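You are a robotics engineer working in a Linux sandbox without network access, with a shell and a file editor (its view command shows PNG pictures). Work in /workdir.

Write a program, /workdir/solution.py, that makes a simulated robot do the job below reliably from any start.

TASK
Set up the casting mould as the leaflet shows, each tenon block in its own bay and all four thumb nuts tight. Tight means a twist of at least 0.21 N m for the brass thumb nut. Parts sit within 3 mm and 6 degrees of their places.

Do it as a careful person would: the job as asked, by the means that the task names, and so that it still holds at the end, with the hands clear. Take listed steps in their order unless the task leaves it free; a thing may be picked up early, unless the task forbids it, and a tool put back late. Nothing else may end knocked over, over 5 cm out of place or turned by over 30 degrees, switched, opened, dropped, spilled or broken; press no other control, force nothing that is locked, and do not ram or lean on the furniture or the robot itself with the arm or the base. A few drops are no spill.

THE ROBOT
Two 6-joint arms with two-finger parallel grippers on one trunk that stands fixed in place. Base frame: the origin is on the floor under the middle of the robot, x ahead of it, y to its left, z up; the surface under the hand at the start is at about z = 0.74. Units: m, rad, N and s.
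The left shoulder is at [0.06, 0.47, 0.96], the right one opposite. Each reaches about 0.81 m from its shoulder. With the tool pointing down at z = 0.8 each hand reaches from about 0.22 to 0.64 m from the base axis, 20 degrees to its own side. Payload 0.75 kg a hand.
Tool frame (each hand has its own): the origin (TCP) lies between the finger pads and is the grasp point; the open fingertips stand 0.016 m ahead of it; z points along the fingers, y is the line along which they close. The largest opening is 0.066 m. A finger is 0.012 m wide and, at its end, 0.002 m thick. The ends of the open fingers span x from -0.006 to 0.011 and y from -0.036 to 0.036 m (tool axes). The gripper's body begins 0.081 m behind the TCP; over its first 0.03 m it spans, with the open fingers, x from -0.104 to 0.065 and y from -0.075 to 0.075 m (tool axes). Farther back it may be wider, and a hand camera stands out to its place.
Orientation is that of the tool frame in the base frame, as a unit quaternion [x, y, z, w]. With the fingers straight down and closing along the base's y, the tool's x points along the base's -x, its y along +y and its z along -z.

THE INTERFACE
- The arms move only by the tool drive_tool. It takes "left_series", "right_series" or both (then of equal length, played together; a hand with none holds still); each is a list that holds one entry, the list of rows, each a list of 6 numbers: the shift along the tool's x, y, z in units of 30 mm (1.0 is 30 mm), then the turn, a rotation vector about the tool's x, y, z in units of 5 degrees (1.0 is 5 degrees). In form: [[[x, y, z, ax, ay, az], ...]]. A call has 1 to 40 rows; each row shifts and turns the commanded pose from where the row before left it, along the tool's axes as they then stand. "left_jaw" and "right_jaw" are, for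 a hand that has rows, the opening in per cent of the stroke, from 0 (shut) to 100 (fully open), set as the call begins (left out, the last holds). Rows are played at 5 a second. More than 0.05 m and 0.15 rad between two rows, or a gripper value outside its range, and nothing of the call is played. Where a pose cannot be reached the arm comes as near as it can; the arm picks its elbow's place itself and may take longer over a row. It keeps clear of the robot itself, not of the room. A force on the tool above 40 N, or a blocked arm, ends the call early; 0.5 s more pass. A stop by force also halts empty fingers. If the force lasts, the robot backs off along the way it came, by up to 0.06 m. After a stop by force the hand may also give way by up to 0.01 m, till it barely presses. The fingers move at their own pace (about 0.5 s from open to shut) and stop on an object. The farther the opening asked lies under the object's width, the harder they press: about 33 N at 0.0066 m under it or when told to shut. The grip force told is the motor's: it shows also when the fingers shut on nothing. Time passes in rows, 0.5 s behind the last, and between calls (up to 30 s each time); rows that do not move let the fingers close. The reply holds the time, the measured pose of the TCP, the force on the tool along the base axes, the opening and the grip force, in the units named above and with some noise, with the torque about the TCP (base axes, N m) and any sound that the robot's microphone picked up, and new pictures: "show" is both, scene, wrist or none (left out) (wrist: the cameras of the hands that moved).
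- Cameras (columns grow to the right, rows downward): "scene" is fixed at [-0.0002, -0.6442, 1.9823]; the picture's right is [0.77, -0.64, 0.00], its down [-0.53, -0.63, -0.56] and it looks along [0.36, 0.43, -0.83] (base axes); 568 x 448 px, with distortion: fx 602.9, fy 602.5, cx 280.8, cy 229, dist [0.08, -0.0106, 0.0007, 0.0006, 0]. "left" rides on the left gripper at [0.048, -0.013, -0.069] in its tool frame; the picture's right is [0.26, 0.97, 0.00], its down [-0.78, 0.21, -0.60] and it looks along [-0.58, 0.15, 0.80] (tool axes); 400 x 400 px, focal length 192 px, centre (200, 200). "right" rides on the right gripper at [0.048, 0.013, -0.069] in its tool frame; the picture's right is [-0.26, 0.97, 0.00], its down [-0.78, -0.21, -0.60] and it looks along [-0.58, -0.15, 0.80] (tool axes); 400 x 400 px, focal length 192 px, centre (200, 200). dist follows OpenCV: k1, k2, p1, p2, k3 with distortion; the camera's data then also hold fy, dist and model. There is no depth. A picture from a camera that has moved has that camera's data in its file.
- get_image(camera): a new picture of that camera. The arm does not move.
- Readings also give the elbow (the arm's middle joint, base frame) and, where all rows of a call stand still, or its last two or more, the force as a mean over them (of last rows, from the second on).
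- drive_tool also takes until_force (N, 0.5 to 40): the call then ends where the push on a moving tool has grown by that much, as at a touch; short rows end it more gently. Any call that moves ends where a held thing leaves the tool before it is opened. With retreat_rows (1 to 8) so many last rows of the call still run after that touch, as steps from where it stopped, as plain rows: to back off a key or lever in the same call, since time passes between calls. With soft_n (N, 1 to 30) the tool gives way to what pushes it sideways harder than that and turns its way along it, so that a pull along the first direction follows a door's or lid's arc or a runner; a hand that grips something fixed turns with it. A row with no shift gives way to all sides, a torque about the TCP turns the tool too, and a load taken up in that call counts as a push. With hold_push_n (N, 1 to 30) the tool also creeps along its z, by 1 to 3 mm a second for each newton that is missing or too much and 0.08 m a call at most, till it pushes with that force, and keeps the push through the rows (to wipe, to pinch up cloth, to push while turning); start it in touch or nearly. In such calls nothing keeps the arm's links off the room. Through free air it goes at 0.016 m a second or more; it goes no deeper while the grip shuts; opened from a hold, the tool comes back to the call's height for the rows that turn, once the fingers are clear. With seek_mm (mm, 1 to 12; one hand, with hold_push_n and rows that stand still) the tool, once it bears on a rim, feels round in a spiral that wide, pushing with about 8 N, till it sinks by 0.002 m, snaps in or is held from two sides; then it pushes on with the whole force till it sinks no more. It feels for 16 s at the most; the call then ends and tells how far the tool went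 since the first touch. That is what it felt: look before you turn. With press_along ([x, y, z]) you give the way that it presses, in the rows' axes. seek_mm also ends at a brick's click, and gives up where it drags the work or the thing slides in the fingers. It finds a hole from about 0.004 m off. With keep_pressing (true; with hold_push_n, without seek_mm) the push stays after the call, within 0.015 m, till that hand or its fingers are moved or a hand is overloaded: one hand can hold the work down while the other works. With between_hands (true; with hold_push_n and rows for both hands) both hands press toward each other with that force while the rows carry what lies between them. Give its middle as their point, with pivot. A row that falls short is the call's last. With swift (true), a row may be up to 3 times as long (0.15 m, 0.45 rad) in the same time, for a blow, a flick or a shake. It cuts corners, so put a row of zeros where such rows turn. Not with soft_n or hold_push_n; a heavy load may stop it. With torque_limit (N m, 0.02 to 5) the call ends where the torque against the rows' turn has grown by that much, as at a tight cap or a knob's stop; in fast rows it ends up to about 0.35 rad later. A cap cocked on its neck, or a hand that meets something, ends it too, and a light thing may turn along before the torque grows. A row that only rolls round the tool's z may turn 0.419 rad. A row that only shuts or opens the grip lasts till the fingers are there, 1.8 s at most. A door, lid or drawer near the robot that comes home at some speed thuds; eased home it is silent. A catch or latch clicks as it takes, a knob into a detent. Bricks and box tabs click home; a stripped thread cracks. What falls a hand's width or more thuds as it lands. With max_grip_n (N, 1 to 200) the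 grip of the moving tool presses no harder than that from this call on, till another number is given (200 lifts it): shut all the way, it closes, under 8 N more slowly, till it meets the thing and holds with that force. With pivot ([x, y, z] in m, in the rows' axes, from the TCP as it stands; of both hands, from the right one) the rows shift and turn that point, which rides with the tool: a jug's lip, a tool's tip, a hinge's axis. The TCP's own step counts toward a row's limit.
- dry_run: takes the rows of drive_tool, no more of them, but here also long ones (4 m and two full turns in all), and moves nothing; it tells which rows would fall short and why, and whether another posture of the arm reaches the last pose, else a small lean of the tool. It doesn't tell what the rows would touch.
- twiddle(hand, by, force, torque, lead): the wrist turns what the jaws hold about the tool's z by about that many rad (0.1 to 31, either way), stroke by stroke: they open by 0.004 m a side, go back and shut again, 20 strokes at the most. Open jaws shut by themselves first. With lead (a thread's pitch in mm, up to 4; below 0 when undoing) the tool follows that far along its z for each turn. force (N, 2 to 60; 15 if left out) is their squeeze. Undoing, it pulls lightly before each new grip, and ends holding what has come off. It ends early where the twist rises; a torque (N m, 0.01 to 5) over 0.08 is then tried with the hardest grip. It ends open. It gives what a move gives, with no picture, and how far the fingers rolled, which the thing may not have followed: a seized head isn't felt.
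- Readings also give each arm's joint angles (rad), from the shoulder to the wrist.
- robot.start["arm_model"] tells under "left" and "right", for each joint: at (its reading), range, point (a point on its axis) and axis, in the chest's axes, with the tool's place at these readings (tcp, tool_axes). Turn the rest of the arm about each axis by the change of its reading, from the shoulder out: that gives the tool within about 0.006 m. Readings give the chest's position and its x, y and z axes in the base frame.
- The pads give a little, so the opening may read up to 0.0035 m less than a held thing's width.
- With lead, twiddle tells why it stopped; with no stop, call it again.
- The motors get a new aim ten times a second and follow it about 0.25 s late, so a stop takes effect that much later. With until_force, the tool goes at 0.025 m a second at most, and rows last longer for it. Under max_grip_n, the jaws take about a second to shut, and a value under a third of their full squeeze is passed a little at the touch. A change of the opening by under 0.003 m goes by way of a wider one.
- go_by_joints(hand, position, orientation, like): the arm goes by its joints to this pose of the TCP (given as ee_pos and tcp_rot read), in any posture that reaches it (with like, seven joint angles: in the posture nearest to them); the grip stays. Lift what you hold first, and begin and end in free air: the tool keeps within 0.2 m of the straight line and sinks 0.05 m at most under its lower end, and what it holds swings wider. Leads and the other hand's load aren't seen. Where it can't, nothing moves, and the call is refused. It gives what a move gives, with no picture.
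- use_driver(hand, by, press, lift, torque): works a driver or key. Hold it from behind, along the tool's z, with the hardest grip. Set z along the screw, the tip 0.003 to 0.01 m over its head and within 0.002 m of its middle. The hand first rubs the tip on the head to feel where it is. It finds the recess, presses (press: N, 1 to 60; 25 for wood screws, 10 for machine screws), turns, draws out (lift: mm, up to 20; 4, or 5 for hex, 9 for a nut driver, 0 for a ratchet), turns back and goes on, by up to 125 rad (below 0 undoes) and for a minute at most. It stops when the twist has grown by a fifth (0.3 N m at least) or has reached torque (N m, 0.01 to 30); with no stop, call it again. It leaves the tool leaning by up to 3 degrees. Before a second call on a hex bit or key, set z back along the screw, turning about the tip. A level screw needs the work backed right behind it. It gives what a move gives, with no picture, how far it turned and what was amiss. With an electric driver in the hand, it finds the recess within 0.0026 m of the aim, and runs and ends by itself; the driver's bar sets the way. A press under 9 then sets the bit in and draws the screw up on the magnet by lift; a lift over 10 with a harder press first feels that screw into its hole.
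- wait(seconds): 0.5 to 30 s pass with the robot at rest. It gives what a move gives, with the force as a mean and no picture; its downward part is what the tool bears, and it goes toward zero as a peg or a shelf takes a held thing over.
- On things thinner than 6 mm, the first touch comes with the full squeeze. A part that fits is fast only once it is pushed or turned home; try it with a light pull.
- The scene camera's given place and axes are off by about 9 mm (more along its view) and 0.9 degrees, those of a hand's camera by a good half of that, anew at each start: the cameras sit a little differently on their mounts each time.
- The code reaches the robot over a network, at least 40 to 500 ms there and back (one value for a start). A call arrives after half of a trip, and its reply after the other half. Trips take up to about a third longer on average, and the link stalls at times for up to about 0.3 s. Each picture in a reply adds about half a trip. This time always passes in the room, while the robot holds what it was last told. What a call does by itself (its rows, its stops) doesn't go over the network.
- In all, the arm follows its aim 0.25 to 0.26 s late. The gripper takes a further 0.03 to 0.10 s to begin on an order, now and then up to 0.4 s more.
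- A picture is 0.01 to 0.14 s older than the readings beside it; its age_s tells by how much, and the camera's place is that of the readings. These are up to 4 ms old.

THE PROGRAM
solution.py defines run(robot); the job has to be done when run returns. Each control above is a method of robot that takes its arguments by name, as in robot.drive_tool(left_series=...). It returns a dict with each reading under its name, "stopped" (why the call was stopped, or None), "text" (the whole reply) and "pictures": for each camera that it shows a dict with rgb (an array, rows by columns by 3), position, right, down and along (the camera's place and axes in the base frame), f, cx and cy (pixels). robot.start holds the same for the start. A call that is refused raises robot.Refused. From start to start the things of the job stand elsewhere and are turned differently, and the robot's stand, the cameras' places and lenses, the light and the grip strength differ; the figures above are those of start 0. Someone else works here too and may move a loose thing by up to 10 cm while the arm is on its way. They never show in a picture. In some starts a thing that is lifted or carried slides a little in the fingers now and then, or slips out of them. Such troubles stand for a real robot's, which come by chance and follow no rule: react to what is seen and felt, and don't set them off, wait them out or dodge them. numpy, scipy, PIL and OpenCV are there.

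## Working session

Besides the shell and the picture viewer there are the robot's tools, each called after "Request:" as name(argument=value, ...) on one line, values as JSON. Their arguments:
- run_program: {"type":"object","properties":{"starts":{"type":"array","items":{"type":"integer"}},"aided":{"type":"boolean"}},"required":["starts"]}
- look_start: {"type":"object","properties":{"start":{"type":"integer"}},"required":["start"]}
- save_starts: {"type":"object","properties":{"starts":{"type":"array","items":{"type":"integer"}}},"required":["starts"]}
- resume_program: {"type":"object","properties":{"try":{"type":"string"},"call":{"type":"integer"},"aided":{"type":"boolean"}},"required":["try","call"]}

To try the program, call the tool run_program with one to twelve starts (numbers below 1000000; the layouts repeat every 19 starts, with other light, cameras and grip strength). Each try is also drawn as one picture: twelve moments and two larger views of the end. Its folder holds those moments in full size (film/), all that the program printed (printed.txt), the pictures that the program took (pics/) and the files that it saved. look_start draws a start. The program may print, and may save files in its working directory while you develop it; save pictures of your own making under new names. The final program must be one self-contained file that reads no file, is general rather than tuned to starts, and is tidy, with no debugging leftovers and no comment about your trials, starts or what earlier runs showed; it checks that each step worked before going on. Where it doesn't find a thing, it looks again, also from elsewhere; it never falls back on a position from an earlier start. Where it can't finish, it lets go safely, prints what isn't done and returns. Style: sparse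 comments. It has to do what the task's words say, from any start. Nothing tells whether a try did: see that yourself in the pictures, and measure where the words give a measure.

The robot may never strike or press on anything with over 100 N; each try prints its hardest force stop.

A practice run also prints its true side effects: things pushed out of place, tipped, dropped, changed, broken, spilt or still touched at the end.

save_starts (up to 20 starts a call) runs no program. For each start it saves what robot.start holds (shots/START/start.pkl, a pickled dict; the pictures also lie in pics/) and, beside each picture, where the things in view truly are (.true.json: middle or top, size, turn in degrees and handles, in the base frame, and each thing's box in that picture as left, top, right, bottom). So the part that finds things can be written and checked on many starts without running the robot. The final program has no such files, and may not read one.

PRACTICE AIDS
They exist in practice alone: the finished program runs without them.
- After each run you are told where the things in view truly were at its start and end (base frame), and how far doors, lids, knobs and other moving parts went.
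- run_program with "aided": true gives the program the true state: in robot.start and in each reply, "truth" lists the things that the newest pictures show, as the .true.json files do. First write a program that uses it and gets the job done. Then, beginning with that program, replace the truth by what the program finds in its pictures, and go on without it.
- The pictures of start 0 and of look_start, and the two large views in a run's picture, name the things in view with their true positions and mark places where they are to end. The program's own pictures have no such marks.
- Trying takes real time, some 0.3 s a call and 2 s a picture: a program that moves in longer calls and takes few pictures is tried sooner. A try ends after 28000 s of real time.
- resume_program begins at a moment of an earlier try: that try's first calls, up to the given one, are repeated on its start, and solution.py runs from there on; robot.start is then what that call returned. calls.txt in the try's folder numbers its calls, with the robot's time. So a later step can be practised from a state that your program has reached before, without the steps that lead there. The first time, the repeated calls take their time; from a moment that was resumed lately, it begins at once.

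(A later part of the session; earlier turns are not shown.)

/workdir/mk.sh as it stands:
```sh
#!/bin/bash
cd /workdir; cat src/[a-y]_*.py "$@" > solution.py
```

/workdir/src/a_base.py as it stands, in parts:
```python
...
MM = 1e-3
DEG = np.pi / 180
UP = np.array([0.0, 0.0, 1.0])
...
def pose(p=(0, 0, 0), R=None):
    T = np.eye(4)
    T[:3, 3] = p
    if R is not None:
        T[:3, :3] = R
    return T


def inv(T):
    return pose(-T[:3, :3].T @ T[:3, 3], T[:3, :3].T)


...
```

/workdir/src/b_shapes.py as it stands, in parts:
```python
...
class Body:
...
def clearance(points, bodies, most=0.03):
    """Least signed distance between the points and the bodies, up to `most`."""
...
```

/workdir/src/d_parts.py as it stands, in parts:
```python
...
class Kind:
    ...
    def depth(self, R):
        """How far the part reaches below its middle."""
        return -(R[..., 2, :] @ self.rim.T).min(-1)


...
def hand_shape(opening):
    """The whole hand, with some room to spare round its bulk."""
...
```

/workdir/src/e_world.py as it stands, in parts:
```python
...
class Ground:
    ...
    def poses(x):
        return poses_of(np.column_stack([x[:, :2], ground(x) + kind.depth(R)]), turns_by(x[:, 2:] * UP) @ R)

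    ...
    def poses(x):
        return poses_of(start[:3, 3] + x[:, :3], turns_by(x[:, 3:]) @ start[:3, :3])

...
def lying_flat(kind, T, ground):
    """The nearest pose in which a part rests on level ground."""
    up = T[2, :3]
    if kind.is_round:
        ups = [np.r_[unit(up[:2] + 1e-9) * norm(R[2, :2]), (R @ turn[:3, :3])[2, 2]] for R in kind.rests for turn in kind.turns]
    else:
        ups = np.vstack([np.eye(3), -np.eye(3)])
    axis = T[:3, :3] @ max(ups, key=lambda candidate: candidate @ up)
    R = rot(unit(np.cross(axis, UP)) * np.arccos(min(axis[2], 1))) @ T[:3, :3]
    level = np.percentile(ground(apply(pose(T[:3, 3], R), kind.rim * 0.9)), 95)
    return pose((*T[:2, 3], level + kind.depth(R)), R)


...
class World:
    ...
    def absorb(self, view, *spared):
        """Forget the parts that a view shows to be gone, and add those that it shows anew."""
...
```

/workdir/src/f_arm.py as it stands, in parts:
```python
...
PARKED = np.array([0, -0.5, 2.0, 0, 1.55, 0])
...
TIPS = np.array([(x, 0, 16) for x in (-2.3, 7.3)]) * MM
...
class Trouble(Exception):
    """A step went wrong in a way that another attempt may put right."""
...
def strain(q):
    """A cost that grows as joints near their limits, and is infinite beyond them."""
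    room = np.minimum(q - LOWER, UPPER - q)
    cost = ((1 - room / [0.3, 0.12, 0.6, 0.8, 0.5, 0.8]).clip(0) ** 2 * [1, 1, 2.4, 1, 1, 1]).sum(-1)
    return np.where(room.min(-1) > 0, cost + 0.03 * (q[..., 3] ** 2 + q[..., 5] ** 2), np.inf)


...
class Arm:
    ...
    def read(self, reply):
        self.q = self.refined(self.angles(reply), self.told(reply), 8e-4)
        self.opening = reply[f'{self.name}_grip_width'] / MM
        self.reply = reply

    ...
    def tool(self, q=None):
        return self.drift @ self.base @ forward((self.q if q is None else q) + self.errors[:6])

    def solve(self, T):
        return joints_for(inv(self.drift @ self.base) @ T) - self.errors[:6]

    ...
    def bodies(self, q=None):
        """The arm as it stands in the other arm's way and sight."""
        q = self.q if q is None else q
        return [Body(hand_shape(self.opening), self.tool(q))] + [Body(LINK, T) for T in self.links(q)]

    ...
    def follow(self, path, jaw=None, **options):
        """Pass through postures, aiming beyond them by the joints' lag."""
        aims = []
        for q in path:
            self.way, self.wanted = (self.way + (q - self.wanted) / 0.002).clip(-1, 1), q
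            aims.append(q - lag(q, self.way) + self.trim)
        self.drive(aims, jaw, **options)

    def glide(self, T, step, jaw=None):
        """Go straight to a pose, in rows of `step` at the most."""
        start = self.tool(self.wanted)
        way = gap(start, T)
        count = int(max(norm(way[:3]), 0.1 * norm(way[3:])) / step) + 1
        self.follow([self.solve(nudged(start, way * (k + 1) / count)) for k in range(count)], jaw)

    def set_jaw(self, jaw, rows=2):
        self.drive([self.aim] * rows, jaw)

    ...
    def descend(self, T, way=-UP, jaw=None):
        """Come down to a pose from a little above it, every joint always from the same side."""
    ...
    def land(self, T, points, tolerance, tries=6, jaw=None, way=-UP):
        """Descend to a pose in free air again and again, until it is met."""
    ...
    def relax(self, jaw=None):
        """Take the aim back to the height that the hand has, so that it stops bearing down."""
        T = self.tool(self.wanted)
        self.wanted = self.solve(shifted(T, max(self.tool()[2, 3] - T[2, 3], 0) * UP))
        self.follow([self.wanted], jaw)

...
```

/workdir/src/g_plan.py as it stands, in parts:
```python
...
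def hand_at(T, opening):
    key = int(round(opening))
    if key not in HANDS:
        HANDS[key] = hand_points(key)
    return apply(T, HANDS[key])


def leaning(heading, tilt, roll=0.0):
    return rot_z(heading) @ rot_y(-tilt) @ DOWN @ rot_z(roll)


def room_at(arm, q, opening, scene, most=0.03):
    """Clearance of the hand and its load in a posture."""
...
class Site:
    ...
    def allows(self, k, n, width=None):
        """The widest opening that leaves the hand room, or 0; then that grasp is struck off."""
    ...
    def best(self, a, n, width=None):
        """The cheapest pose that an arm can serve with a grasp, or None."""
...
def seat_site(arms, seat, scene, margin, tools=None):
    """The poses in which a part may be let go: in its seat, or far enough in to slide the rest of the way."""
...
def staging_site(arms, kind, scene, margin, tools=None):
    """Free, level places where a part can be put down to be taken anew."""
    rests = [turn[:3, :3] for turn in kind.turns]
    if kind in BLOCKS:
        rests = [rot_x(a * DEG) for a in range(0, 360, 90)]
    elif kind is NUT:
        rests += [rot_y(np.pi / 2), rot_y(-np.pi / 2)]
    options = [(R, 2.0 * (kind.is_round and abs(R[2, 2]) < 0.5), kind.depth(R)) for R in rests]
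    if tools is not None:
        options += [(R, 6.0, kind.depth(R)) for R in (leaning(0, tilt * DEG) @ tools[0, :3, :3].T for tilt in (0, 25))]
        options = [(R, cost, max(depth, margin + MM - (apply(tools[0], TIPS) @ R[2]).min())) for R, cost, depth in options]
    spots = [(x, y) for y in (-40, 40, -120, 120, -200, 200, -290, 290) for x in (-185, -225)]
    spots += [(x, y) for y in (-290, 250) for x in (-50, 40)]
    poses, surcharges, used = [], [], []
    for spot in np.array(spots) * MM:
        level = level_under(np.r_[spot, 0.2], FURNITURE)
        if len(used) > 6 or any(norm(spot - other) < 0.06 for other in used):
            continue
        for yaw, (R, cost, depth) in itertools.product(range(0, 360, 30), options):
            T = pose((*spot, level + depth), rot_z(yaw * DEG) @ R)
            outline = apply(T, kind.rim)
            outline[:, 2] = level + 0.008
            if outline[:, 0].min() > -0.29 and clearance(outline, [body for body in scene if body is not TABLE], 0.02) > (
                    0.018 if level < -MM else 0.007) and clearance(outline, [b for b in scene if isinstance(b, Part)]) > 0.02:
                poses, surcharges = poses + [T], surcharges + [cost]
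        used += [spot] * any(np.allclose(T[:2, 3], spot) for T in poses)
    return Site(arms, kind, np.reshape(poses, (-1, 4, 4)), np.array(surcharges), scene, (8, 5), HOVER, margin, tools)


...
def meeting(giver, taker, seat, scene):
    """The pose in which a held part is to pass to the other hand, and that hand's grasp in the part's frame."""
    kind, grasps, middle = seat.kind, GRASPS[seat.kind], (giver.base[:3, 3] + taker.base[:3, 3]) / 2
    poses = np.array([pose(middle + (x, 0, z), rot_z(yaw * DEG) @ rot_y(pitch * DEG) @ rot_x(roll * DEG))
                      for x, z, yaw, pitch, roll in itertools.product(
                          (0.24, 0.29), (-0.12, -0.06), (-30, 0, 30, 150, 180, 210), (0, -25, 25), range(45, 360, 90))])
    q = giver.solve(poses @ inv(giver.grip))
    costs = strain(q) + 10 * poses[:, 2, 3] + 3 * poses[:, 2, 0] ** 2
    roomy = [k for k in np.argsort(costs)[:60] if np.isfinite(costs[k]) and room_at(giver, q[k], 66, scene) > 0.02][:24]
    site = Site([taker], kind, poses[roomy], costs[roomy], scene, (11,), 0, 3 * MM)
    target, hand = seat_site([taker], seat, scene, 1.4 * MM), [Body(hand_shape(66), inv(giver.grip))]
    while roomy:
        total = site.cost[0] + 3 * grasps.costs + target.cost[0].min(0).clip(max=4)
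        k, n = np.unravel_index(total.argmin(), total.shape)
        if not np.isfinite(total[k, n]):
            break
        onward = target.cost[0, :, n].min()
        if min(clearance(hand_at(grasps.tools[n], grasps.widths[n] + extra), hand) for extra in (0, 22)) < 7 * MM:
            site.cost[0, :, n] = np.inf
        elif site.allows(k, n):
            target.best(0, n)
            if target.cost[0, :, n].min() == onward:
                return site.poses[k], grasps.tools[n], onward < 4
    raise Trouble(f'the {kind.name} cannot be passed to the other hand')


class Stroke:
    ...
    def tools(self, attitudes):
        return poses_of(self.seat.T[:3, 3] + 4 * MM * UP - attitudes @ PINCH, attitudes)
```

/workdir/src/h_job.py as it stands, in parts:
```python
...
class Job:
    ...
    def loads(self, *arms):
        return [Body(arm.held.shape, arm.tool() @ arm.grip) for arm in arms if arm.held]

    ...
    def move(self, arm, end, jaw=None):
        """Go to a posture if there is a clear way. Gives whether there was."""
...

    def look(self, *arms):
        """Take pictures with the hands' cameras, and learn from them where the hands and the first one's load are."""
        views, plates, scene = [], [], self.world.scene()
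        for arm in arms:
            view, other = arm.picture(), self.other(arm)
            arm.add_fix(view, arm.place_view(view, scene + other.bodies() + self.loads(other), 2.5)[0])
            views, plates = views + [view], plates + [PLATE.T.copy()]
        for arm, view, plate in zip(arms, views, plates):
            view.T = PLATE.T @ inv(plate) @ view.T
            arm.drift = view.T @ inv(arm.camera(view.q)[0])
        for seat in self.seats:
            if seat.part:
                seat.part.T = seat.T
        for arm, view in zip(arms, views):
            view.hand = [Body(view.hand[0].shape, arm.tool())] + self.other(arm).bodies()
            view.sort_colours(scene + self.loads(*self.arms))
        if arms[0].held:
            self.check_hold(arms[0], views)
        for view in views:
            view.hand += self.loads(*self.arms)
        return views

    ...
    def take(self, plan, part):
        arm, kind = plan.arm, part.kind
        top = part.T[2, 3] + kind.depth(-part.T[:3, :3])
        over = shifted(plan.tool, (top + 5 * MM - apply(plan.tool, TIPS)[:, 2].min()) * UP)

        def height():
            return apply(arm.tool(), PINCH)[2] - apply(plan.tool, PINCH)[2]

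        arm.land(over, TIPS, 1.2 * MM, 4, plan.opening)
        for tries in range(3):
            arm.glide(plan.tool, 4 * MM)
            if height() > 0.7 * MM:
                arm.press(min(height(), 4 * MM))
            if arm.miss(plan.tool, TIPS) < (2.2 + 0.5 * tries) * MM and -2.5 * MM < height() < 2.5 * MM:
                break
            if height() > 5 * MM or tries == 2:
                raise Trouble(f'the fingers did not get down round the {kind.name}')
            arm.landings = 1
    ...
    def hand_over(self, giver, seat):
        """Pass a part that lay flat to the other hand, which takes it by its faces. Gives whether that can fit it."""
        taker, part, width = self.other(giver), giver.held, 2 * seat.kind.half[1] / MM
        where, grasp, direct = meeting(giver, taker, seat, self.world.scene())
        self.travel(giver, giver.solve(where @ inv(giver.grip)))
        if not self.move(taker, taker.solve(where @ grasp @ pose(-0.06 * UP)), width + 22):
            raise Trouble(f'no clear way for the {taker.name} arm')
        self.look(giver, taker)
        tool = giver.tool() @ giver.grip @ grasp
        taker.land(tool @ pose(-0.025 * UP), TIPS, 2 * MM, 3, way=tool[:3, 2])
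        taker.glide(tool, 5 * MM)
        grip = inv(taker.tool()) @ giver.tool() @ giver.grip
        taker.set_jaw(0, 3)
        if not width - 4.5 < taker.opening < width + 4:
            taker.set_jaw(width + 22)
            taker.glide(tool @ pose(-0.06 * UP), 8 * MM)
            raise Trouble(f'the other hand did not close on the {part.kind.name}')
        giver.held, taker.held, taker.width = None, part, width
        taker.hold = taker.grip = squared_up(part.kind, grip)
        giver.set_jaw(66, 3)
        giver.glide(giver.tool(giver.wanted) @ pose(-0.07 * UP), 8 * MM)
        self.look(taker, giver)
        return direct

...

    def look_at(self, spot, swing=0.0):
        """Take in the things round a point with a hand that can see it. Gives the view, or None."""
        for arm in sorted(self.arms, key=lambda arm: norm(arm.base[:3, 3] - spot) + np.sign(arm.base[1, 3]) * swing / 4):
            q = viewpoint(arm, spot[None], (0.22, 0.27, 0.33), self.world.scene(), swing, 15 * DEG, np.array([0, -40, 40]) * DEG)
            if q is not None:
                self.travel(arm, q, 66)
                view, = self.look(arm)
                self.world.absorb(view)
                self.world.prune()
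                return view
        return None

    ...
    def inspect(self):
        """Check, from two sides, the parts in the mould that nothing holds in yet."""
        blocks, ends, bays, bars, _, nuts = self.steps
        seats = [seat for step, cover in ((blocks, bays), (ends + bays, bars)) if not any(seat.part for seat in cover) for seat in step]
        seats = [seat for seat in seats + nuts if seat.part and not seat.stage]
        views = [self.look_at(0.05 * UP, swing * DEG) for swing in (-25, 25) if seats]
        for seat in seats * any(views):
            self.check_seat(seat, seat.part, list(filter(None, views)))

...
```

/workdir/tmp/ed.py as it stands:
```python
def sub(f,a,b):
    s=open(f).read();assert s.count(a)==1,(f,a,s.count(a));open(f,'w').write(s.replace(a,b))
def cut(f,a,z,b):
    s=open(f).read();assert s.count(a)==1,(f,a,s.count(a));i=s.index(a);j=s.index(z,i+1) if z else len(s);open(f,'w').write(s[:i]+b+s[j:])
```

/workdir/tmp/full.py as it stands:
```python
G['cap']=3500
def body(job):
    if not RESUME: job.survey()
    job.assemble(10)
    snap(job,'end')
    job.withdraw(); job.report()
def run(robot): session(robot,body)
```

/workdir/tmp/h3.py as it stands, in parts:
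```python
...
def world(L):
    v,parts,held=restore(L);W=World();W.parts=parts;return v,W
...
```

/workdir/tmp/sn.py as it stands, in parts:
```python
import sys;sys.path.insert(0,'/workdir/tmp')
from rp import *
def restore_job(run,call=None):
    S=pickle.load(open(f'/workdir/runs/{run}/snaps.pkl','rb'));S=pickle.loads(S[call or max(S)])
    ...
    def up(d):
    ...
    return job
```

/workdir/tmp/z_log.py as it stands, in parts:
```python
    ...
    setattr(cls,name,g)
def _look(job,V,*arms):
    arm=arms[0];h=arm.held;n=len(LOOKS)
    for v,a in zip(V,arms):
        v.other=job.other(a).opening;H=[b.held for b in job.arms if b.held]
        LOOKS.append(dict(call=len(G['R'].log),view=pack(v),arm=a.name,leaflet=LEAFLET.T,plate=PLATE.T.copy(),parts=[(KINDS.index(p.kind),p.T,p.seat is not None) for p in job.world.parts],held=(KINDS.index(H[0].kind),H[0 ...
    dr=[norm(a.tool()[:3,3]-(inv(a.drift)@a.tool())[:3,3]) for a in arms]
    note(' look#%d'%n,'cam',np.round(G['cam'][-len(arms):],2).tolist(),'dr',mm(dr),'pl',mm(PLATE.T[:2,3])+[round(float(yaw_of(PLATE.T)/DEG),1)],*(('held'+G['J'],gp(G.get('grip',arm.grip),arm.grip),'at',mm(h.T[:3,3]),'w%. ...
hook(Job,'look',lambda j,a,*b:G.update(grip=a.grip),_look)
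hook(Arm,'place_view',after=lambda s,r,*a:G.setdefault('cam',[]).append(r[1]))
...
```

```bash
cd /workdir/tmp && export OPENBLAS_NUM_THREADS=1 && cat > e1.py <<'E'
from ed import *
cut('g_plan','    target, hand = seat_site([taker]','    raise Trouble(f\'the {kind.name} cannot be passed',
'''    target, staging = seat_site([taker], seat, scene, 1.4 * MM), staging_site([taker], kind, scene, 1.4 * MM)
    hand = [Body(hand_shape(66), inv(giver.grip))]

    def onward():
        return np.minimum(target.cost[0].min(0), 4 + staging.cost[0].min(0, initial=np.inf))

    while roomy:
        before = onward()
        total = site.cost[0] + 3 * grasps.costs + before
        k, n = np.unravel_index(total.argmin(), total.shape)
        if not np.isfinite(total[k, n]):
            break
        standoff = taker.solve(site.tool(k, n) @ pose(-0.06 * UP))
        if min(clearance(hand_at(grasps.tools[n], grasps.widths[n] + extra), hand) for extra in (0, 22)) < 7 * MM:
            site.cost[0, :, n] = np.inf
        elif strain(standoff) > 1.5 or room_at(taker, standoff, 66, scene + giver.bodies(q[roomy[k]])) < 0.015:
            site.cost[0, k, n] = np.inf
        elif site.allows(k, n):
            if target.best(0, n) is None and len(staging.poses):
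                staging.best(0, n)
            if onward()[n] == before[n]:
                return site.poses[k], grasps.tools[n], target.cost[0, :, n].min() < 6
''')
sub('g_plan','''        options += [(R, 6.0, kind.depth(R)) for R in (leaning(0, tilt * DEG) @ tools[0, :3, :3].T for tilt in (0, 25))]''',
'''        as_held = [leaning(0, tilt * DEG) @ tools[0, :3, :3].T for tilt in (0, 25, 50)]
        options += [(R, 4 + 150 * kind.depth(R), kind.depth(R)) for R in as_held]''')
sub('e_world','''        ups = np.vstack([np.eye(3), -np.eye(3)])
''','''        ups = [sign * axis for axis in np.eye(3) if axis @ kind.half < 0.05 for sign in (1, -1)]
''')
sub('h_job','''        if not self.move(taker, taker.solve(where @ grasp @ pose(-0.06 * UP)), width + 22):
''','''        standoff = taker.solve(where @ grasp @ pose(-0.06 * UP))
        if not (self.move(taker, standoff, width + 22) or self.move(taker, PARKED) and self.move(taker, standoff, width + 22)):
''')
sub('h_job','''        arm.land(over, TIPS, 1.2 * MM, 4, plan.opening)
''','''        arm.set_jaw(plan.opening, 1)
        arm.land(over, TIPS, 1.2 * MM, 4)
''')
sub('h_job','def look(self, *arms):','def look(self, *arms, play=2.5):')
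sub('h_job','self.loads(other), 2.5)[0])','self.loads(other), play)[0])')
sub('h_job','def look_at(self, spot, swing=0.0):','def look_at(self, spot, swing=0.0, play=2.5):')
sub('h_job','''                view, = self.look(arm)
                self.world.absorb(view)
''','''                view, = self.look(arm, play=play)
                self.world.absorb(view)
''')
sub('h_job','''"""Check, from two sides, the parts in the mould that nothing holds in yet."""''','''"""Check, from two sides, where the plate lies and the parts on it that nothing holds in yet."""''')
sub('h_job','''        views = [self.look_at(0.05 * UP, swing * DEG) for swing in (-25, 25) if seats]
''','''        views = [self.look_at(0.05 * UP, swing * DEG, play) for swing, play in ((-25, 8), (25, 2.5))]
''')
E
cat ed.py; python3 e1.py; cd ..; sed -i 's/^def _look(job,V,\*arms):/def _look(job,V,*arms,**kw):/; s/lambda j,a,\*b:G.update(grip=a.grip),_look/lambda j,a,*b,**kw:G.update(grip=a.grip),_look/' tmp/z_log.py; grep -n "jaw=None" src/f_arm.py; grep -n "\.land(\|\.descend(" src/*.py
```

```text
def sub(f,a,b):
    s=open(f).read();assert s.count(a)==1,(f,a,s.count(a));open(f,'w').write(s.replace(a,b))
def cut(f,a,z,b):
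    s=open(f).read();assert s.count(a)==1,(f,a,s.count(a));i=s.index(a);j=s.index(z,i+1) if z else len(s);open(f,'w').write(s[:i]+b+s[j:])
213:    def drive(self, path, jaw=None, **options):
227:    def follow(self, path, jaw=None, **options):
235:    def glide(self, T, step, jaw=None):
256:    def descend(self, T, way=-UP, jaw=None):
270:    def land(self, T, points, tolerance, tries=6, jaw=None, way=-UP):
285:    def relax(self, jaw=None):
src/f_arm.py:273:            self.descend(T, way, jaw=jaw)
src/h_job.py:243:        arm.land(over, TIPS, 1.2 * MM, 4, plan.opening)
src/h_job.py:255:            arm.descend(over)
src/h_job.py:276:        taker.land(tool @ pose(-0.025 * UP), TIPS, 2 * MM, 3, way=tool[:3, 2])
src/h_job.py:314:        arm.land(shifted(tool, 6 * MM * UP), TIPS, 2 * MM, 2)
src/h_job.py:364:        arm.land(moves[0] @ to_tool, apply(arm.grip, kind.half * [(-1, 0, -1), (1, 0, -1)]), 1.3 * MM, 3, way=way)
src/h_job.py:482:        arm.land(stroke.tools(attitudes)[0], TIPS, 1.2 * MM, 4)Traceback (most recent call last):
  File "/workdir/tmp/e1.py", line 2, in <module>
    cut('g_plan','    target, hand = seat_site([taker]','    raise Trouble(f\'the {kind.name} cannot be passed',
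    ~~~^^^^^^^^^^^^^^^^^^^^^^^^^^^^^^^^^^^^^^^^^^^^^^^^^^^^^^^^^^^^^^^^^^^^^^^^^^^^^^^^^^^^^^^^^^^^^^^^^^^^^^^^^
    '''    target, staging = seat_site([taker], seat, scene, 1.4 * MM), staging_site([taker], kind, scene, 1.4 * MM)
    ^^^^^^^^^^^^^^^^^^^^^^^^^^^^^^^^^^^^^^^^^^^^^^^^^^^^^^^^^^^^^^^^^^^^^^^^^^^^^^^^^^^^^^^^^^^^^^^^^^^^^^^^^^^^^^^^
    ...<20 lines>...
                    return site.poses[k], grasps.tools[n], target.cost[0, :, n].min() < 6
                    ^^^^^^^^^^^^^^^^^^^^^^^^^^^^^^^^^^^^^^^^^^^^^^^^^^^^^^^^^^^^^^^^^^^^^
    ''')
    ^^^^
  File "/workdir/tmp/ed.py", line 4, in cut
    s=open(f).read();assert s.count(a)==1,(f,a,s.count(a));i=s.index(a);j=s.index(z,i+1) if z else len(s);open(f,'w').write(s[:i]+b+s[j:])
      ~~~~^^^
FileNotFoundError: [Errno 2] No such file or directory: 'g_plan'
```

```bash
cd /workdir/tmp && export OPENBLAS_NUM_THREADS=1 && cat > ed.py <<'E'
import os
def P(f): return f if os.path.exists(f) else '/workdir/src/%s.py'%f
def sub(f,a,b):
    f=P(f);s=open(f).read();assert s.count(a)==1,(f,a,s.count(a));open(f,'w').write(s.replace(a,b))
def cut(f,a,z,b):
    f=P(f);s=open(f).read();assert s.count(a)==1,(f,a,s.count(a));i=s.index(a);j=s.index(z,i+1) if z else len(s);open(f,'w').write(s[:i]+b+s[j:])
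E
cat >> e1.py <<'E'
sub('f_arm','def glide(self, T, step, jaw=None):','def glide(self, T, step):')
sub('f_arm','(k + 1) / count)) for k in range(count)], jaw)','(k + 1) / count)) for k in range(count)])')
sub('f_arm','def descend(self, T, way=-UP, jaw=None):','def descend(self, T, way=-UP):')
sub('f_arm','        self.follow(path, jaw)\n','        self.follow(path)\n')
sub('f_arm','tries=6, jaw=None, way=-UP','tries=6, way=-UP')
sub('f_arm','self.descend(T, way, jaw=jaw)','self.descend(T, way)')
sub('f_arm','def relax(self, jaw=None):','def relax(self):')
sub('f_arm','self.follow([self.wanted], jaw)','self.follow([self.wanted])')
E
python3 e1.py && grep -n "glide(\|relax(" ../src/*.py | grep -v "def " | awk -F'glide\\(' '{print $2}' | cut -c1-120; cat rp.py | head -20; timeout 500 python3 h5.py
```

```text
shifted(self.tool(self.wanted), -depth * UP), step)
plan.tool, 4 * MM)
over, 6 * MM)
shifted(arm.tool(arm.wanted), (HOVER + 0.015 * is_on_plate(part)) * UP), 9 * MM)
tool, 5 * MM)
tool @ pose(-0.06 * UP), 8 * MM)
giver.tool(giver.wanted) @ pose(-0.07 * UP), 8 * MM)

shifted(arm.tool(arm.wanted), rise * UP), 7 * MM)
shifted(mouth, sent * way) @ inv(arm.grip), 4 * MM)
shifted(arm.tool(), (self.sunk(arm, seat).max() + 9 * MM) * UP), 4 * MM)
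shifted(arm.tool(arm.wanted), HOVER * UP), 7 * MM)
shifted(arm.tool(arm.wanted), HOVER * UP), 7 * MM)
shifted(arm.tool(), 0.022 * UP), 6 * MM)
import sys;sys.path.insert(0,'/workdir/tmp')
from c4 import *
def load(d):
    D=pickle.load(open(f'/workdir/runs/{d}/log.pkl','rb'))
    for e in D['log']:
        for p in e[2].get('pictures',{}).values():
            if 'png' in p: p['rgb']=cv2.imdecode(p.pop('png'),1)
    return D
class Replay:
    class Refused(Exception): pass
    def __init__(s,D): s.log=D['log'];s.start=D['start'];s.i=0
    def __getattr__(s,n):
        def f(**k):
            e=s.log[s.i];s.i+=1
            assert e[0]==n,(s.i,e[0],n)
            return e[2]
        return f
def unpack(d):
    v=Sight(dict(rgb=cv2.imdecode(d['png'],1),f=d['focus'][0],fy=d['focus'][1],cx=d['centre'][0]+.5,cy=d['centre'][1]+.5,dist=d['dist'],right=[1,0,0],down=[0,1,0],along=[0,0,1],position=[0,0,0]))
    v.T=d['T'];v.q=d['q'];v.opening=d['opening'];v.hand=[Body(fingers(d['opening']),d['hand'][0])] if d['hand'] else []
end wall [  72.71 -370.31    8.1 ] right c16.2 lean3 [ 0.15  1.59 -0.  ] op 55.0139248487276 5s | [-191.45  -21.95  150.2 ] [-0.87 -0.5   0.  ] [39.  0. 15.] leans [45. 48.] st [0.03 0.03] True 2 1 1s
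bay wall [-209.42   81.     -6.9 ] left c16.6 lean6 [-0.68 -3.03 -0.  ] op 51.098357918028974 5s | [-191.62  -22.02   90.64] [-0.78  0.45 -0.42] [-12.   0.   7.] leans [54. 43.] st [0.3  0.03] True 3 1 0s
clamp bar [  34.78 -256.51   12.1 ] right c16.2 lean7 [0.77 0.9  0.  ] op 21.042091867632955 5s | [-141.67  -21.95  150.68] [0.87 0.5  0.  ] [15.   0.   1.5] leans [45. 57.] st [0.03 0.04] True 2 1 0s
end wall [ -91.01 -320.56    8.1 ] right c16.2 lean7 [-0.91 -0.55 -0.  ] op 55.042532512619665 5s | [-191.45  -21.95   90.2 ] [-0.87 -0.5   0.  ] [-39.   0. -15.] leans [45. 48.] st [0.05 0.14] True 3 1 1s
bay wall [-204.56  -33.66   -6.9 ] right c16.6 lean5 [ 1.77 -3.09 -0.  ] op 51.046545786778964 5s | [-191.62  -22.02   90.64] [0.87 0.5  0.  ] [24.  0.  7.] leans [45. 52.] st [0.04 0.06] True 2 1 0s
clamp bar [-30.12 204.53  12.1 ] left c16.3 lean3 [ 0.62 -4.73 -0.  ] op 21.05399172868828 5s | [-141.67  -21.95  150.68] [-0.87  0.5   0.  ] [-15.    0.    1.5] leans [45. 57.] st [0.03 0.05] True 2 1 0s
end wall [-182.48  138.03   -3.9 ] left c16.3 lean8 [ 0.16 -3.03  0.  ] op 55.06854331270079 4s | [-191.45  -21.95  150.2 ] [ 0.87 -0.5   0.  ] [-39.   0.  -8.] leans [46. 48.] st [0.03 0.03] False 2 2 0s
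bay wall [-214.82 -268.87   -6.9 ] right c16.7 lean11 [ 3.3 -3.9 -0. ] op 51.487810098581505 5s | [-191.62  -22.02   90.64] [ 0.78  0.45 -0.42] [-12.   0.   7.] leans [57. 40.] st [0.05 0.03] True 2 1 0s
clamp bar [-199.12   49.64    0.1 ] left c16.2 lean5 [-0.19  0.12 -0.  ] op 21.06965111969304 5s | [-191.67  -21.95  150.68] [-0.87  0.5   0.  ] [15.   0.   1.5] leans [45. 57.] st [0.03 0.04] True 2 2 0s
end wall [-223.45 -338.61   -3.9 ] right c16.6 lean14 [ 1.67 -4.23  0.  ] op 58.844853933725474 4s | [-191.45  -21.95   90.2 ] [-0.87 -0.5   0.  ] [-39.   0. -15.] leans [46. 48.] st [0.67 0.14] True 3 1 1s
```

```bash
cd /workdir && ./mk.sh tmp/z_log.py tmp/full.py && python3 -c "import solution" && cp -r src src_030
```

```text
(no output)
```

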